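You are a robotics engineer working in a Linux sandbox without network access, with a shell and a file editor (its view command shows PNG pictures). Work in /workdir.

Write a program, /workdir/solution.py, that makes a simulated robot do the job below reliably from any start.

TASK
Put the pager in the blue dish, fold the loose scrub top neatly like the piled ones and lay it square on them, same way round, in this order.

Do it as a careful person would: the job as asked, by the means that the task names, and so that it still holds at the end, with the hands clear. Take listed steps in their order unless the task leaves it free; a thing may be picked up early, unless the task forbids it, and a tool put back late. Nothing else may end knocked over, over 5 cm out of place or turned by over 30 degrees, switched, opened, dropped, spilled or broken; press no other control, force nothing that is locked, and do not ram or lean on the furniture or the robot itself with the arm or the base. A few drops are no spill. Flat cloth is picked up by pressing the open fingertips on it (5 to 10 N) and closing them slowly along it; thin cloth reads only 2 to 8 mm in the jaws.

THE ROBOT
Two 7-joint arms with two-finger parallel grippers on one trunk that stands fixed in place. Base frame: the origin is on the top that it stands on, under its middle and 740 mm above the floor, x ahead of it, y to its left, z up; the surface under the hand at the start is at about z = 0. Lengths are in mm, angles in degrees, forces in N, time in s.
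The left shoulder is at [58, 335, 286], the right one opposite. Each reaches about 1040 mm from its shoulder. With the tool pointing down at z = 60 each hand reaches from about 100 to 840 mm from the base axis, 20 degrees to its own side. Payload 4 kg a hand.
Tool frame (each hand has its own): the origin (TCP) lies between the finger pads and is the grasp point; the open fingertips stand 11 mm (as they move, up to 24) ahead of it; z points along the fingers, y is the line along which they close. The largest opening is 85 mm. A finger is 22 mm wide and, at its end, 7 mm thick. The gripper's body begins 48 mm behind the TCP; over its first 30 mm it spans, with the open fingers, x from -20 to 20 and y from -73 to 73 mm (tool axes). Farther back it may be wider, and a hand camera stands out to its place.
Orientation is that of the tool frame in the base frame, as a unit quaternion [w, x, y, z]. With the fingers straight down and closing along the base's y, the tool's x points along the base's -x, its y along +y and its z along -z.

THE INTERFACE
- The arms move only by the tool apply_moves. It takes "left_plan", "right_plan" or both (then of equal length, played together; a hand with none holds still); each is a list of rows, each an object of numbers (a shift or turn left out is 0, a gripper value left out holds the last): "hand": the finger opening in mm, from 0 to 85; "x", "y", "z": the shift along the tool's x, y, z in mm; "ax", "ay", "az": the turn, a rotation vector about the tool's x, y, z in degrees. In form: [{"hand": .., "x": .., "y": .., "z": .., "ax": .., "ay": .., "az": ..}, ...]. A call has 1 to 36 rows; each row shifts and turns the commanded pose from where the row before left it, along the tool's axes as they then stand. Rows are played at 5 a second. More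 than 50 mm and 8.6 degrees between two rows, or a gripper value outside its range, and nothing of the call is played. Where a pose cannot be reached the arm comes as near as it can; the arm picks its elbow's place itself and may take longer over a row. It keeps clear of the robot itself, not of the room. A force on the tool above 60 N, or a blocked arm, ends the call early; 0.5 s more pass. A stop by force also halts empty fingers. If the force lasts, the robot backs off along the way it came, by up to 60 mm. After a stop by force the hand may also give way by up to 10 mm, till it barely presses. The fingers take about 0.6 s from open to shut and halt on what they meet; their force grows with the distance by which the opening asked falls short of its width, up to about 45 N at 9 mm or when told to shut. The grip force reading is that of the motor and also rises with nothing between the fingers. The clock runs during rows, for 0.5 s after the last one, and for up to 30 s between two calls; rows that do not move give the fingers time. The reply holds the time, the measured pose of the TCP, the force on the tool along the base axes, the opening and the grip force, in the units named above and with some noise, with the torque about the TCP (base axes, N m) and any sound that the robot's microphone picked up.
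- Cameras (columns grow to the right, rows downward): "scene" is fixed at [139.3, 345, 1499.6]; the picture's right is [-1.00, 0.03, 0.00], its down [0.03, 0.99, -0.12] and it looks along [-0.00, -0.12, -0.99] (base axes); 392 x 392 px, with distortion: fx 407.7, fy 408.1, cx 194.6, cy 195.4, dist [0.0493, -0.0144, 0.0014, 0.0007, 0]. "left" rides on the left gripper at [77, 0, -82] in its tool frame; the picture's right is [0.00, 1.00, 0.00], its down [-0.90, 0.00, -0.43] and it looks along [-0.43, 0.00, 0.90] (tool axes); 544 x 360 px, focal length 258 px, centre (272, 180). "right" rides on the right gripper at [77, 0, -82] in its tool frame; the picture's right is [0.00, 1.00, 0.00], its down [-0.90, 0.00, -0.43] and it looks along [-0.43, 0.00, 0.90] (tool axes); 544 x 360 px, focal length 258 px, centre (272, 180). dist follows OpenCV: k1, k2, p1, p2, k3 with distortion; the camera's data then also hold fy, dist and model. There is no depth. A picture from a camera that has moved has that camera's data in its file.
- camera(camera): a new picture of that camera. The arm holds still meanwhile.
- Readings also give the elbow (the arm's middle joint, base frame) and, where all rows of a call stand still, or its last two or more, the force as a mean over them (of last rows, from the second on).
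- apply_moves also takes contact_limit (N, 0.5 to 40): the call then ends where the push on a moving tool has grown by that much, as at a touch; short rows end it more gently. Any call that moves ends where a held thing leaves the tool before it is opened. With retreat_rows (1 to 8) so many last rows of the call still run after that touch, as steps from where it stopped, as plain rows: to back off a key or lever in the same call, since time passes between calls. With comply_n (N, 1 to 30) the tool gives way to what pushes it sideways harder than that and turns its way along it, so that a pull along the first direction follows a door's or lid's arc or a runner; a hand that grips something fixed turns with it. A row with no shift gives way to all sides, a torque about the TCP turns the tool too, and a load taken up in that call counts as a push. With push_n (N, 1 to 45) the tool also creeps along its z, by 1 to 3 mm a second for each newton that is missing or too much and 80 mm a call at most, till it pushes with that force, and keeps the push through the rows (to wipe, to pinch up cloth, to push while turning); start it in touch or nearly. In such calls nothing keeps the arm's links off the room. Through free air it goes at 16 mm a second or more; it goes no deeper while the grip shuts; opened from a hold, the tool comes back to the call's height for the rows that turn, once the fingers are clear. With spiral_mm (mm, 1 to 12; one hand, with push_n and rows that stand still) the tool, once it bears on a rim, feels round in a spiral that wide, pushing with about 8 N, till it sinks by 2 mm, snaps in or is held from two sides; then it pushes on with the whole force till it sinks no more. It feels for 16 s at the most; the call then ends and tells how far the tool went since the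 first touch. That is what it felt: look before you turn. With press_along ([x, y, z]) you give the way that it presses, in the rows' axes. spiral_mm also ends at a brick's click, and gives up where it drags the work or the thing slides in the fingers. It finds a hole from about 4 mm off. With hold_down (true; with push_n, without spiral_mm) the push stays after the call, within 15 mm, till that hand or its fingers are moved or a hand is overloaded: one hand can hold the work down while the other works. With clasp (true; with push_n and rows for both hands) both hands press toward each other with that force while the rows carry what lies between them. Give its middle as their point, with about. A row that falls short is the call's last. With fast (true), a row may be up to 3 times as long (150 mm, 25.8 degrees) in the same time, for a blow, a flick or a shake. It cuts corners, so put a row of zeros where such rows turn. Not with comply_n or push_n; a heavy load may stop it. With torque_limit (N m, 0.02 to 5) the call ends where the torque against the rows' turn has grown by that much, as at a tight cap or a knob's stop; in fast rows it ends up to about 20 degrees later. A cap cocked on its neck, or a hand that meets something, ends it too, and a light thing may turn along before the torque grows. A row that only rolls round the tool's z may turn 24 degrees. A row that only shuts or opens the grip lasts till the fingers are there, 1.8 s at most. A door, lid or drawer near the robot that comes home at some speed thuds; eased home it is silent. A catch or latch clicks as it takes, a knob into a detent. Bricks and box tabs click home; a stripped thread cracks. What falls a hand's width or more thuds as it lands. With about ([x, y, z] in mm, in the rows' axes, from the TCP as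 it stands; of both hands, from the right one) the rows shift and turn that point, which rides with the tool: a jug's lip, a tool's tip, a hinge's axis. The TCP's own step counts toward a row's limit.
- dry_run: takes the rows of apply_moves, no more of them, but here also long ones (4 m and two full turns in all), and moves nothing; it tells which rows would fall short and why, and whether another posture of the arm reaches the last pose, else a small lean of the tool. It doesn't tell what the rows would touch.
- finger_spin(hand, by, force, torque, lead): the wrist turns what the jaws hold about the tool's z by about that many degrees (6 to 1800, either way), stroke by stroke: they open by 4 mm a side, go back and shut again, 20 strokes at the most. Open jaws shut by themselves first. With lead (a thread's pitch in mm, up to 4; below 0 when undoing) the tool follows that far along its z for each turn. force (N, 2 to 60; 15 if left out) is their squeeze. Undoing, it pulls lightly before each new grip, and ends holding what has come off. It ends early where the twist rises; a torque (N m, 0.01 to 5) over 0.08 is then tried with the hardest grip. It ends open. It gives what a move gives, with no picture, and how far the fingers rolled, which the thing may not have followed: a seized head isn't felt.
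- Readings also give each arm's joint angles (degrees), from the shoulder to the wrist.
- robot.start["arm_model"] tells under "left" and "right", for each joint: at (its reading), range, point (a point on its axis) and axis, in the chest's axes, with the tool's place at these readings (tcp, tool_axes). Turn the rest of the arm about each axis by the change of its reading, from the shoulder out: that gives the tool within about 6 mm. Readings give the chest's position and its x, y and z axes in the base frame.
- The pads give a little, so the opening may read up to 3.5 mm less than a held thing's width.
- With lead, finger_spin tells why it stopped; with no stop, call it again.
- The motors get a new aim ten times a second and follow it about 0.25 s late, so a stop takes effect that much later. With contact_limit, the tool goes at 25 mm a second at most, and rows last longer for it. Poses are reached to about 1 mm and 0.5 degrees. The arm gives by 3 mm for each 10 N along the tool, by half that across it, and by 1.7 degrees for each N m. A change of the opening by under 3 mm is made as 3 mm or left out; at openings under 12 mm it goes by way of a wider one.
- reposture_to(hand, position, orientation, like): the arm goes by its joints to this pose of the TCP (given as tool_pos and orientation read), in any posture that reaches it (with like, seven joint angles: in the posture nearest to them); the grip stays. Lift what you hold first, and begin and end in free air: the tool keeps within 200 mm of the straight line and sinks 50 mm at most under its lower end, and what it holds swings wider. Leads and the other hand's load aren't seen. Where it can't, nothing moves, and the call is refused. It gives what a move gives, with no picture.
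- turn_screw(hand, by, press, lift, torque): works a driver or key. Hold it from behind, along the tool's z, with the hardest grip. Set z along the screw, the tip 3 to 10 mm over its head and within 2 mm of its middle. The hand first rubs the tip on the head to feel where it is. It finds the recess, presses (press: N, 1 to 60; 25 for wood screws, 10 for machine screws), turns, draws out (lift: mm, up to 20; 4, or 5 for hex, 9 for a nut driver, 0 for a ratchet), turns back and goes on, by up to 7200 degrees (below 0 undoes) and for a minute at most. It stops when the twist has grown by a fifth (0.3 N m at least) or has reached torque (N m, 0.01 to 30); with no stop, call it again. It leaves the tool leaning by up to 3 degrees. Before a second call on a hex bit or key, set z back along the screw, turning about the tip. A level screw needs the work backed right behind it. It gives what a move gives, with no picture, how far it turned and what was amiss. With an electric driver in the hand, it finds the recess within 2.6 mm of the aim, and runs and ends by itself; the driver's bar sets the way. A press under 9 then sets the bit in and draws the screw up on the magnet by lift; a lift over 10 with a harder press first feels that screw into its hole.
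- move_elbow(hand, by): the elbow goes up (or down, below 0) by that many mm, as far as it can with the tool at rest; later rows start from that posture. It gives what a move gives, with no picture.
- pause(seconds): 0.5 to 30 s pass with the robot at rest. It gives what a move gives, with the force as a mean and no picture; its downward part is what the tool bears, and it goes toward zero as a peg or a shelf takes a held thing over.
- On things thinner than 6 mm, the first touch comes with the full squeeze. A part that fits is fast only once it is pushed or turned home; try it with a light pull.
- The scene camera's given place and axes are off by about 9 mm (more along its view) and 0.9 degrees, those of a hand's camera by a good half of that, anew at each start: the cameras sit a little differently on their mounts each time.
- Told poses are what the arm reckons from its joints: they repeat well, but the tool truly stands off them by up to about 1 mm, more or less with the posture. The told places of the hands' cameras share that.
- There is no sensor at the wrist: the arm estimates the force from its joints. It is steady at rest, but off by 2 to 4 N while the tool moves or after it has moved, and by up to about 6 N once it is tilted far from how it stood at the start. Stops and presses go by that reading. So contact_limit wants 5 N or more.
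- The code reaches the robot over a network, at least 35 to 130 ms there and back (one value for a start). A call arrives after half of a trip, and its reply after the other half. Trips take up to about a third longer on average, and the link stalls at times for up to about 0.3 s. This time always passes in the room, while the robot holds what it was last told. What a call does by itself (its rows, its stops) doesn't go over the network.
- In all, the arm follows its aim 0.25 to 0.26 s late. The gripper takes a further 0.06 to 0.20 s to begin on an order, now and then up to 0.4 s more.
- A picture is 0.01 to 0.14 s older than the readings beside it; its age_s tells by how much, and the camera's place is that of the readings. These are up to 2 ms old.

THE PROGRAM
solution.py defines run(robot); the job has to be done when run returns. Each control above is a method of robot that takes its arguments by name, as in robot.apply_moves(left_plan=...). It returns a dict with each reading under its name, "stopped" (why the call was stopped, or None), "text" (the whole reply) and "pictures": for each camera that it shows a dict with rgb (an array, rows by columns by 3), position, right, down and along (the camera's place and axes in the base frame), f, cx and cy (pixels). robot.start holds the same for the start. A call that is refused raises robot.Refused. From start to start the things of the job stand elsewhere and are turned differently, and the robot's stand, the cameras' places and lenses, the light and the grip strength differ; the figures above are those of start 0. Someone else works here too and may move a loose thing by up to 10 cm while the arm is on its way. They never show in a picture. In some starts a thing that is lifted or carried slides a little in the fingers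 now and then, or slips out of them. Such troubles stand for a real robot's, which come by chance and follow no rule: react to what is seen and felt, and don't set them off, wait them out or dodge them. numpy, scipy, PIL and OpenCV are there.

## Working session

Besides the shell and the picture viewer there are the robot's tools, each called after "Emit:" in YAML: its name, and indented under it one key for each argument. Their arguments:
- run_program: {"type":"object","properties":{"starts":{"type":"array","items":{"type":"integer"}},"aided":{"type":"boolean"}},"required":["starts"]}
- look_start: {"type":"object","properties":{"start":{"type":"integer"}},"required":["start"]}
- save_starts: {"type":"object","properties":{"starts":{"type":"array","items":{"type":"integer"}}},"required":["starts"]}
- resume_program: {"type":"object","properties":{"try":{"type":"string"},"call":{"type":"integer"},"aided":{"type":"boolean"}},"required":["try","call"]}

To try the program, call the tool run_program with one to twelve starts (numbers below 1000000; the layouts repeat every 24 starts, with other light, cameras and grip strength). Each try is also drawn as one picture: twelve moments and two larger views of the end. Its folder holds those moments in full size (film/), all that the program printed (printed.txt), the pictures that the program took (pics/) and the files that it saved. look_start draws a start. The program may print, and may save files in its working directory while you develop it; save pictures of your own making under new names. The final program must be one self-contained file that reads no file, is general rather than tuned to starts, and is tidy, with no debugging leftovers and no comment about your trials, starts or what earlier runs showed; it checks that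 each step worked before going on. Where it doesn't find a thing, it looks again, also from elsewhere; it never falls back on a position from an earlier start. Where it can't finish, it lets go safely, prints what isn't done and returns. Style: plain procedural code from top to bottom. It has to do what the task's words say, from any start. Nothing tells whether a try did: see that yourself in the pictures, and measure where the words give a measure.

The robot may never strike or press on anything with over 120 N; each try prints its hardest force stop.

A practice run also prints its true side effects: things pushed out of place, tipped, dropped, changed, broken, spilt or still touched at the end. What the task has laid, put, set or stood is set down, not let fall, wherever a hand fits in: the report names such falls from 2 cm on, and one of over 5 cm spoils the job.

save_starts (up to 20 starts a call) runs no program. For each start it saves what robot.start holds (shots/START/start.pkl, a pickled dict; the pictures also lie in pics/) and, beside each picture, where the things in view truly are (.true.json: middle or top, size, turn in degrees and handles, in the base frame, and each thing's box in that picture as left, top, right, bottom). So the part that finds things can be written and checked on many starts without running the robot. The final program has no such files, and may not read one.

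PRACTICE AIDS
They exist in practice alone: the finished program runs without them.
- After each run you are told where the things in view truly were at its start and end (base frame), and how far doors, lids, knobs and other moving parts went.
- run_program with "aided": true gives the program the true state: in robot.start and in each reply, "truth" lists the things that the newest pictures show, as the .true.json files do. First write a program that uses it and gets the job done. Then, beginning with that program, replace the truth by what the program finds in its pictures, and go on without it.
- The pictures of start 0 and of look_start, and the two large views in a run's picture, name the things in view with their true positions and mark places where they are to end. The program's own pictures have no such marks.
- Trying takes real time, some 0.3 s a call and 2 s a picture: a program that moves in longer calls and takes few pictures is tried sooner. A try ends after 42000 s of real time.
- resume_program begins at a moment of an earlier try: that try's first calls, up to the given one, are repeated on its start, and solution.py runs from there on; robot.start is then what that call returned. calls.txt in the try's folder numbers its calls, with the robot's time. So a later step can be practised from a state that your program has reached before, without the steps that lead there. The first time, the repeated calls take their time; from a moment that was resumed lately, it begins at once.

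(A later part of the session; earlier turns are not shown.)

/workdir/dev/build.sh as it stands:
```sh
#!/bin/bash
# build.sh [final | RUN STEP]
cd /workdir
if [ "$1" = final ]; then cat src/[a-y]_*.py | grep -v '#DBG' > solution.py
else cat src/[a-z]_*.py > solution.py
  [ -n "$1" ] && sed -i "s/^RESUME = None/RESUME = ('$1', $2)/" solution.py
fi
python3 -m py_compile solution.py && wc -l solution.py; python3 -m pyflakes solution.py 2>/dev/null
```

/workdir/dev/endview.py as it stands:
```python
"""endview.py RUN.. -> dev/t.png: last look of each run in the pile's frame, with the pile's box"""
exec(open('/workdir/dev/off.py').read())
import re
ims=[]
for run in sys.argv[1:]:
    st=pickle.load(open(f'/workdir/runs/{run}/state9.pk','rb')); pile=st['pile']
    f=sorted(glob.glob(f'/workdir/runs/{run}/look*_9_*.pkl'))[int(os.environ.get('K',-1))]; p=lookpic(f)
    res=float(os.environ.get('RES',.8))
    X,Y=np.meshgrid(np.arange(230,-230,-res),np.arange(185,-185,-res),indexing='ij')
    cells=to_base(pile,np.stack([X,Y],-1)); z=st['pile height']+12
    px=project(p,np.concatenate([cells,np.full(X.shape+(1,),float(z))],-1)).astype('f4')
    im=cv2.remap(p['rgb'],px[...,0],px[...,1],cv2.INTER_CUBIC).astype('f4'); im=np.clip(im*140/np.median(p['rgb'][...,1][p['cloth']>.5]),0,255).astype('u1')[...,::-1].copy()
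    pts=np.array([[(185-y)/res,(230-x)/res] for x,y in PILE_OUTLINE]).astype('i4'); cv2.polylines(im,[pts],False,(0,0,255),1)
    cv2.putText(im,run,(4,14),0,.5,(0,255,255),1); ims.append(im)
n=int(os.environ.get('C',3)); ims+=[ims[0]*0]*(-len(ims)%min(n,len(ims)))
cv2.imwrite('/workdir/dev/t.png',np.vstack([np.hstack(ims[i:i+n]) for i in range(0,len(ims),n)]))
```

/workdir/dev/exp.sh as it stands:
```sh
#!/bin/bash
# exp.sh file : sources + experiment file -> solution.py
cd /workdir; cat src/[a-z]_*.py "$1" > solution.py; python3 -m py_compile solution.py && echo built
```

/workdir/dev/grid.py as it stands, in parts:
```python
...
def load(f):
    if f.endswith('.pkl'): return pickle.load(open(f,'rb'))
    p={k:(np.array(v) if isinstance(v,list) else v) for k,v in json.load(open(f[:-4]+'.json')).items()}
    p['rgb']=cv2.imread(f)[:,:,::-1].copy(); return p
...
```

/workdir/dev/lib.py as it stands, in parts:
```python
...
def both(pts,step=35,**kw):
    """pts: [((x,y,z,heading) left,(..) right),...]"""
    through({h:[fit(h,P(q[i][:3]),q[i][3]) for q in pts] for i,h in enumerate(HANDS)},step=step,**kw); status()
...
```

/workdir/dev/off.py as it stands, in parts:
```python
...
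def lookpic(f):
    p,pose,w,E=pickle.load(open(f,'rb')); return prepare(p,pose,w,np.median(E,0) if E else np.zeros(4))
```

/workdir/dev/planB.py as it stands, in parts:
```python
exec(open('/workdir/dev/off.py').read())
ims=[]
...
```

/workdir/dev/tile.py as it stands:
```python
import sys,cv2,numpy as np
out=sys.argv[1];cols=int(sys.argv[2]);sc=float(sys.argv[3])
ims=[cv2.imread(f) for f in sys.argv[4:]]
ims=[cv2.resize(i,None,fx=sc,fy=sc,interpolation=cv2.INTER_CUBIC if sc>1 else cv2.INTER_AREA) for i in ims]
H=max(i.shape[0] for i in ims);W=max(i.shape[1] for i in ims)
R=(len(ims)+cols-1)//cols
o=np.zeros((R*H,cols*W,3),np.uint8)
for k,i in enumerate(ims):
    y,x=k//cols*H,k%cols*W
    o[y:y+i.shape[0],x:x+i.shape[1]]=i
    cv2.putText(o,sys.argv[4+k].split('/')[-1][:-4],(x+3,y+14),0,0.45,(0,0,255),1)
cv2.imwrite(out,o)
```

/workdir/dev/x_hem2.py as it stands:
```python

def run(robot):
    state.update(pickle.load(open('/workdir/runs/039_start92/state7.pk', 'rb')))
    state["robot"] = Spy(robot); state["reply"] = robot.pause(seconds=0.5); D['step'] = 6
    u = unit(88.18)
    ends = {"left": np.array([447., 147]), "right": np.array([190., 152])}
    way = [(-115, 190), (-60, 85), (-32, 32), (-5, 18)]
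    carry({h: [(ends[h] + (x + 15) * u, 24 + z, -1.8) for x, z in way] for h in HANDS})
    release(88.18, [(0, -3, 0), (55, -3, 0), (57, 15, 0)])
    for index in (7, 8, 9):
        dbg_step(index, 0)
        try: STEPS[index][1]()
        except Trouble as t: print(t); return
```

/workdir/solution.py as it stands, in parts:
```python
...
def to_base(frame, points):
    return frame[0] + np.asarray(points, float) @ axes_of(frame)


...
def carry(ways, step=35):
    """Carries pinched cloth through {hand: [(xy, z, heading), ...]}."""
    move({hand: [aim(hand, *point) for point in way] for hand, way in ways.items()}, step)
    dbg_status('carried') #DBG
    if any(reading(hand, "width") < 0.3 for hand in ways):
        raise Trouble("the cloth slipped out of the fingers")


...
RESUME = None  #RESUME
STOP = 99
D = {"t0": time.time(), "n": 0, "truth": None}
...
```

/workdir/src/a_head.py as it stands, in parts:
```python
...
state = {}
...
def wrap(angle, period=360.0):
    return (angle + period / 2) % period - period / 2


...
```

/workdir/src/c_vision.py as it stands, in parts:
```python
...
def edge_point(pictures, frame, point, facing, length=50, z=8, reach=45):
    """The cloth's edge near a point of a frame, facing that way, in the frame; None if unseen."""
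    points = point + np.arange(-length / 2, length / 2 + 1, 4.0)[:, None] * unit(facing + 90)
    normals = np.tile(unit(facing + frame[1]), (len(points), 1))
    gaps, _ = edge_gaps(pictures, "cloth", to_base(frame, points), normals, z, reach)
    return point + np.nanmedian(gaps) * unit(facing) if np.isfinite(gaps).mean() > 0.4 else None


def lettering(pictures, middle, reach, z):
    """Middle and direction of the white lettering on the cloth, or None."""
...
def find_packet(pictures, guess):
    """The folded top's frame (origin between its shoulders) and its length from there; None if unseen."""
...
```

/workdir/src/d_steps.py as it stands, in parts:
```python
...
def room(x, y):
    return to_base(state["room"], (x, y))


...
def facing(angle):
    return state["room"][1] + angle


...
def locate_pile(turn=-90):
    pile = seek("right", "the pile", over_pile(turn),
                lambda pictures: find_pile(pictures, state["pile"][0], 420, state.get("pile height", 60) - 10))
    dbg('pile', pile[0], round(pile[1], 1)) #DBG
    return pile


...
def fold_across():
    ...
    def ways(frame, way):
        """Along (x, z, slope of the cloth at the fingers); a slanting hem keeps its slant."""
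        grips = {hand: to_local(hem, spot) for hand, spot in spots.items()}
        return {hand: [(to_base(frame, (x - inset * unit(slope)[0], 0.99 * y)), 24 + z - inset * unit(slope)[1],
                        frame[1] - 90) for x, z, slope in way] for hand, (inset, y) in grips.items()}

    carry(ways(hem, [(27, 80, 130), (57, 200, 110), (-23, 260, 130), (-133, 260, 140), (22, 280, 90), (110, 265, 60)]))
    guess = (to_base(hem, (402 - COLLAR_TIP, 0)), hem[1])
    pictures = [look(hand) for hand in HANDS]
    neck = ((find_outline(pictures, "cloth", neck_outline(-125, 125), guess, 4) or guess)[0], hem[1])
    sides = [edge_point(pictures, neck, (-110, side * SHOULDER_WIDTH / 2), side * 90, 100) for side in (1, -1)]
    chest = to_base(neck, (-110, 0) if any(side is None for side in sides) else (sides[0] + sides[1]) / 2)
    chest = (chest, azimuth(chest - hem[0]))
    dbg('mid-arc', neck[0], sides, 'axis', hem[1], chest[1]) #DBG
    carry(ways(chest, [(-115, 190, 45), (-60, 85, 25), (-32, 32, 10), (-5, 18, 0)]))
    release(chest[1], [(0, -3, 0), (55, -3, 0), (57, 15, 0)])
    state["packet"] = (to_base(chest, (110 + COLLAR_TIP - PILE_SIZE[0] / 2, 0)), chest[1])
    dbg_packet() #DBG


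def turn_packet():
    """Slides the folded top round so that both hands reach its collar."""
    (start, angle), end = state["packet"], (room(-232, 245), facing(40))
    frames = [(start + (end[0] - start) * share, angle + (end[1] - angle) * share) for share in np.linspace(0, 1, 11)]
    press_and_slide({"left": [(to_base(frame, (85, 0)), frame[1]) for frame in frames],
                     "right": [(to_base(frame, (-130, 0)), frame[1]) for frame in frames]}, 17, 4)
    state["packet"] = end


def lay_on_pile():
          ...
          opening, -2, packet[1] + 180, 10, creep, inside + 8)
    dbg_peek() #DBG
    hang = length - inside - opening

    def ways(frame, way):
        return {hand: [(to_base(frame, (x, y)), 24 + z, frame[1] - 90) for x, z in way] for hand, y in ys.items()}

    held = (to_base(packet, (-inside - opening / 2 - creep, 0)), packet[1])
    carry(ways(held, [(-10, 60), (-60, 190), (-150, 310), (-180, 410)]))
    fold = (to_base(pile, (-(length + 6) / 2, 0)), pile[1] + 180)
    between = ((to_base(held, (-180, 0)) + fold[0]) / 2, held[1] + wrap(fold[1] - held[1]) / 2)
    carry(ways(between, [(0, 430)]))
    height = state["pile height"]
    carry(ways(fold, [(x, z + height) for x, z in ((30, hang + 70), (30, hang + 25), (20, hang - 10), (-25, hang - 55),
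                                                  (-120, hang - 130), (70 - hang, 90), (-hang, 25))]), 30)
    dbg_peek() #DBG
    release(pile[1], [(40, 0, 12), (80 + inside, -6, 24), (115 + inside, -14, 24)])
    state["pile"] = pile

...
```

```bash
cd /workdir; R=$(ls runs | tail -1); cut -c1-200 runs/$R/log.txt; cat > dev/both.sh <<'E'
#!/bin/bash
# both.sh RUN.. : packet, end view and peeks of each run -> dev/t.png
cd /workdir; i=0
for R in "$@"; do
L=$(ls runs/$R | grep "look.*_8_l" | head -1 | cut -c5-8)
RES=1.0 python3 dev/packview.py $R:$L >/dev/null 2>&1 && cp dev/t.png dev/a$i.png || python3 -c "import cv2,numpy as np; cv2.imwrite('dev/a$i.png',np.zeros((425,340,3),'u1'))"
RES=1.0 python3 dev/endview.py $R >/dev/null 2>&1 && cp dev/t.png dev/b$i.png || python3 -c "import cv2,numpy as np; cv2.imwrite('dev/b$i.png',np.zeros((460,370,3),'u1'))"
python3 dev/tile.py dev/c$i.png 2 0.62 runs/$R/peek*_8_*.png >/dev/null 2>&1 || python3 -c "import cv2,numpy as np; cv2.imwrite('dev/c$i.png',np.zeros((446,674,3),'u1'))"
i=$((i+1)); done
python3 -c "
import cv2,numpy as np
rows=[]
for i in range($i):
    ims=[cv2.imread(f'dev/{k}{i}.png') for k in 'abc']
    rows.append(np.hstack([cv2.copyMakeBorder(m[:460],0,max(0,460-m.shape[0]),0,0,0) for m in ims]))
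w=max(r.shape[1] for r in rows)
cv2.imwrite('dev/t.png',np.vstack([cv2.copyMakeBorder(r,0,0,0,w-r.shape[1],0) for r in rows]))"
E
chmod +x dev/both.sh; dev/both.sh $R
```

```text
  carried t=171/39  |l [446, 158, 43] w3.6 F[-1, -1, 0] j3=-4 |r [189, 163, 43] w4.5 F[1, -1, 1] j3=15
== 7 turning the packet calls 4 t=176/74
  slid t=184/120  |l [440, 155, 25] w59.9 F[-1, 2, 4] j3=-1 |r [274, 16, 24] w60.8 F[1, -2, 4] j3=8
== 8 laying it on the pile calls 8 t=185/130
   TRUE H- (434 125 15) H+ (348 249 10) T+ (421 136 5) T- (471 123 9) neck (442 257 2) top 47
   CORNERS ((183 -56 2) (93 216 12) (-215 116 13) (-149 -154 20)) neck (153 75) H ((62 -19) (76 130)) 0.32
pile [ 393.5 -305.3] 180.8
pile [ 399.  -297.1] 181
  packet L 377 W 288 292 [[   3.5  149.5]
 [   6.5 -146.5]]
packet ([438.1 256. ] 58.09) length 359.6 near [[   1.5  151.5]
 [   2.5 -145.5]]
inside 29.2
   SHORT left 98.1 2.6 [310. 258.  21. -32.  -5.  -8.] (-15 19.6 -12.5 130.5 -10.4 37.7 43.3)
   SHORT right 105.8 0.8 [491. 145.  21. -32.  -5.  -8.] (52 77.7 43.8 2.7 -41.8 109.5 -81.3)
  pinch t=204/146  |l [299, 264, 104] w0.0 F[1, 1, 1] j3=-14 |r [470, 156, 109] w0.0 F[1, 0, 0] j3=46
   SHORT left 101.5 6 [310. 258.  21. -32.  -5.  -8.] (-15.2 19.5 -13.6 129.2 -13.3 41.6 44.8)
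   SHORT right 110.6 2.8 [491. 145.  21. -32.  -5.  -8.] (51.1 77.2 43.3 2.2 -40.6 113.8 -80.5)
  pinch t=210/150  |l [295, 246, 112] w0.0 F[2, 0, 0] j3=-16 |r [465, 132, 120] w0.0 F[0, 0, 0] j3=45
   SHORT left 95.9 8 [310. 258.  21. -32.  -5.  -8.] (-16.1 21.8 -13.6 127.9 -14.4 42.2 46.7)
   SHORT right 114.7 5.1 [491. 145.  21. -32.  -5.  -8.] (51.7 75.6 42.3 6.6 -38.3 114.3 -78.1)
  pinch t=216/154  |l [298, 244, 105] w0.0 F[0, 0, 2] j3=-16 |r [462, 116, 125] w0.0 F[0, 0, 0] j3=44
```

View /workdir/dev/t.png

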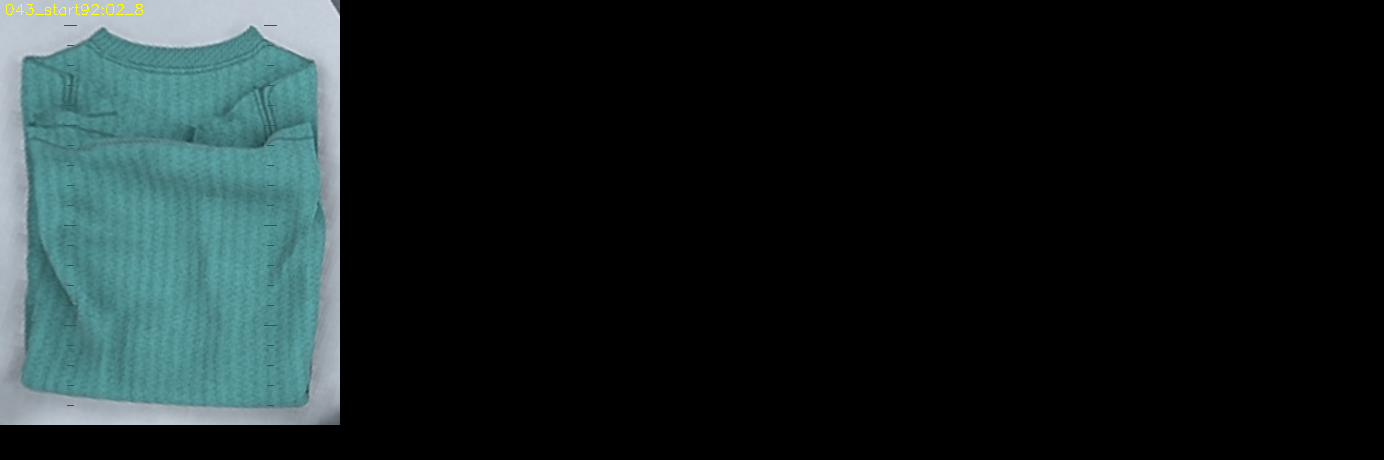

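```bash
cd /workdir; python3 - <<'E'
p='src/d_steps.py'; s=open(p).read()
s=s.replace('''(start, angle), end = state["packet"], (room(-232, 245), facing(40))''','''(start, angle), end = state["packet"], (room(-275, 238), facing(24))''')
s=s.replace('''    state["packet"] = end
''','''    state["packet"] = (end[0], end[1] + 12)
''')
s=s.replace("(-60, 85, 25), (-32, 32, 10), (-5, 18, 0)]","(-48, 90, 25), (-20, 36, 10), (0, 18, 0)]").replace("[(-115, 190, 45)","[(-105, 190, 45)")
open(p,'w').write(s)
E
sed -i 's/way = \[(-115, 190).*/way = [(-105, 190), (-48, 90), (-20, 36), (0, 18)]/' dev/x_hem2.py
sed -i 's/    for index in (7, 8, 9):/    look("left")\n    for index in (7, 8, 9):/' dev/x_hem2.py; dev/exp.sh dev/x_hem2.py
```

```text
built
```

Emit:
resume_program:
  try: "039_start92"
  call: 72
  aided: true

```text
start 92: the program ran to its end; ended at 240 s after 33 calls; force stops 0; side effects: none; picture: runs/044_start92/film.png
truly, at the start (base frame, mm): pager middle [114.0, -29.0, 10.0], turned 87.0 degrees; dish top [208.0, 620.0, 4.0], turned 112.0 degrees; teal scrub top middle [287.0, 248.0, 7.0], its own corners (two of the hem, then the upper outer ends) [[528.0, 398.0, 2.0], [353.0, -66.0, 2.0], [368.0, -54.0, 5.0], [234.0, 306.0, 9.0]], the middle of its top edge [468.0, 317.0, 6.0], 49% lying open; folded teal scrub top middle [398.0, -302.0, 49.0], turned 90.0 degrees; blue dish middle [208.0, 620.0, 13.0], turned 112.0 degrees; folded teal scrub top middle [388.0, -298.0, 29.0], turned 91.0 degrees; folded teal scrub top middle [381.0, -301.0, 9.0], turned 89.0 degrees
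truly, at the end (base frame, mm): pager middle [208.0, 616.0, 14.0], turned -68.0 degrees; dish top [208.0, 620.0, 4.0], turned 112.0 degrees; teal scrub top middle [422.0, -304.0, 70.0], its own corners (two of the hem, then the upper outer ends) [[304.0, -379.0, 72.0], [276.0, -250.0, 66.0], [368.0, -346.0, 79.0], [335.0, -404.0, 75.0]], the middle of its top edge [245.0, -316.0, 61.0], 30% lying open; folded teal scrub top middle [398.0, -302.0, 49.0], turned 90.0 degrees; folded teal scrub top middle [388.0, -298.0, 29.0], turned 91.0 degrees; folded teal scrub top middle [381.0, -301.0, 9.0], turned 89.0 degrees
```

```bash
cd /workdir; R=$(ls runs | tail -1); cut -c1-200 runs/$R/log.txt; dev/both.sh $R
```

```text
  carried t=171/39  |l [446, 163, 42] w3.6 F[-1, -1, -1] j3=-4 |r [189, 167, 42] w4.5 F[0, -1, 1] j3=15
   TRUE H- (388 202 16) H+ (255 214 28) T+ (367 162 5) T- (412 178 9) neck (322 277 2) top 46
== 7 turning the packet calls 5 t=176/83
  slid t=184/128  |l [409, 127, 24] w60.8 F[-1, 2, 3] j3=-4 |r [212, 40, 24] w60.5 F[0, -3, 4] j3=14
== 8 laying it on the pile calls 9 t=185/140
   TRUE H- (446 103 15) H+ (371 220 25) T+ (398 100 5) T- (439 71 9) neck (459 207 2) top 47
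   CORNERS ((162 -120 2) (150 168 13) (-174 156 13) (-182 -120 24)) neck (170 16) H ((99 -59) (107 78)) 0.31
pile [ 393.6 -305.7] 180.8
pile [ 398.9 -297.2] 181
  packet L 374 W 287 293 [[   3.5  149.5]
 [   6.5 -147.5]]
packet ([455.6 207.4] 37.94) length 357.2 near [[   0.5  151.5]
 [   2.5 -146.5]]
inside 24.43
  pinch t=209/231  |l [314, 234, 31] w12.3 F[3, 0, 9] j3=-8 |r [444, 68, 33] w8.4 F[1, 2, 7] j3=51
   TRUE H- (424 92 22) H+ (349 205 29) T+ (393 98 5) T- (433 66 4) neck (398 163 19) top 50
   CORNERS ((94 -110 37) (89 148 22) (-175 158 13) (-184 -120 24)) neck (95 16) H ((74 -55) (81 79)) 0.25
  carried t=213/287  |l [166, 119, 431] w11.2 F[1, 0, -1] j3=-14 |r [297, -48, 430] w8.1 F[1, -1, 0] j3=79
  carried t=216/329  |l [369, -30, 453] w11.2 F[0, -1, -1] j3=-8 |r [440, -231, 454] w8.1 F[0, 0, 0] j3=77
  carried t=222/430  |l [327, -196, 109] w10.9 F[0, 0, 1] j3=-9 |r [330, -409, 108] w8.4 F[2, 0, 1] j3=71
   TRUE H- (329 -377 95) H+ (326 -242 106) T+ (368 -346 77) T- (333 -405 68) neck (350 -305 100) top 127
== 9 checking that it lies square calls 29 t=229/495
   untwist right [ 396. -301.  440.   91.   -0.    6.] (111.1 -7.3 104.4 80.4 1.2 97.5 84.6)
   -> (2.3 3.1 3.5 79.3 -6.3 97.5 91.3)
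   TRUE H- (304 -379 72) H+ (276 -250 66) T+ (368 -346 79) T- (335 -404 75) neck (245 -316 61) top 95
   CORNERS ((-193 127 75) (-172 -157 67) (156 -132 68) (135 141 71)) neck (151 12) H ((93 76) (119 -53)) 0.3
lettering [-2.7  2.8] 9.165 overhang [14.7 22.4]
```

View /workdir/dev/t.png

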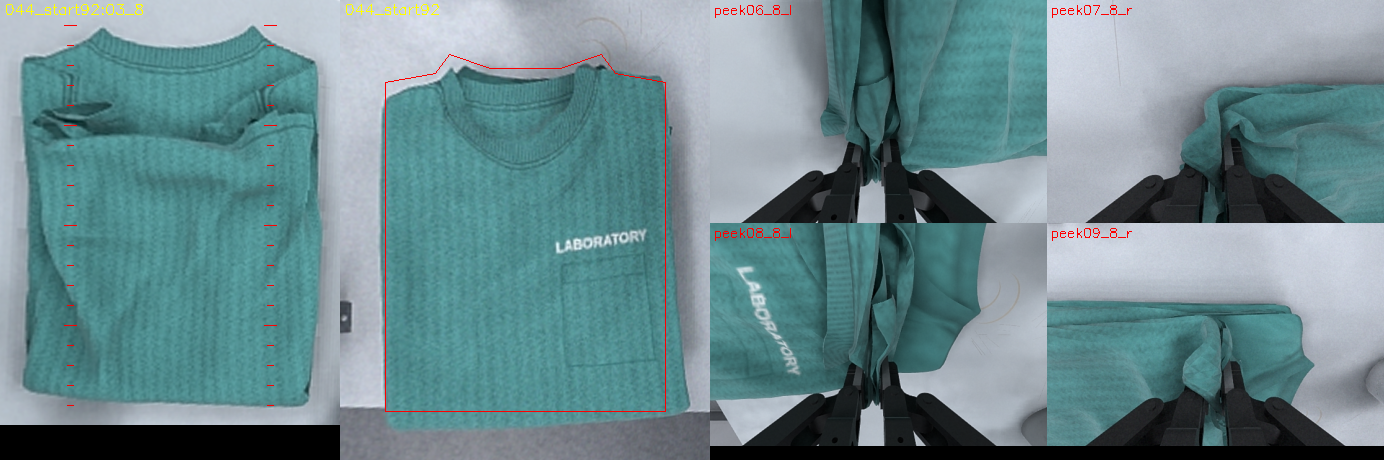

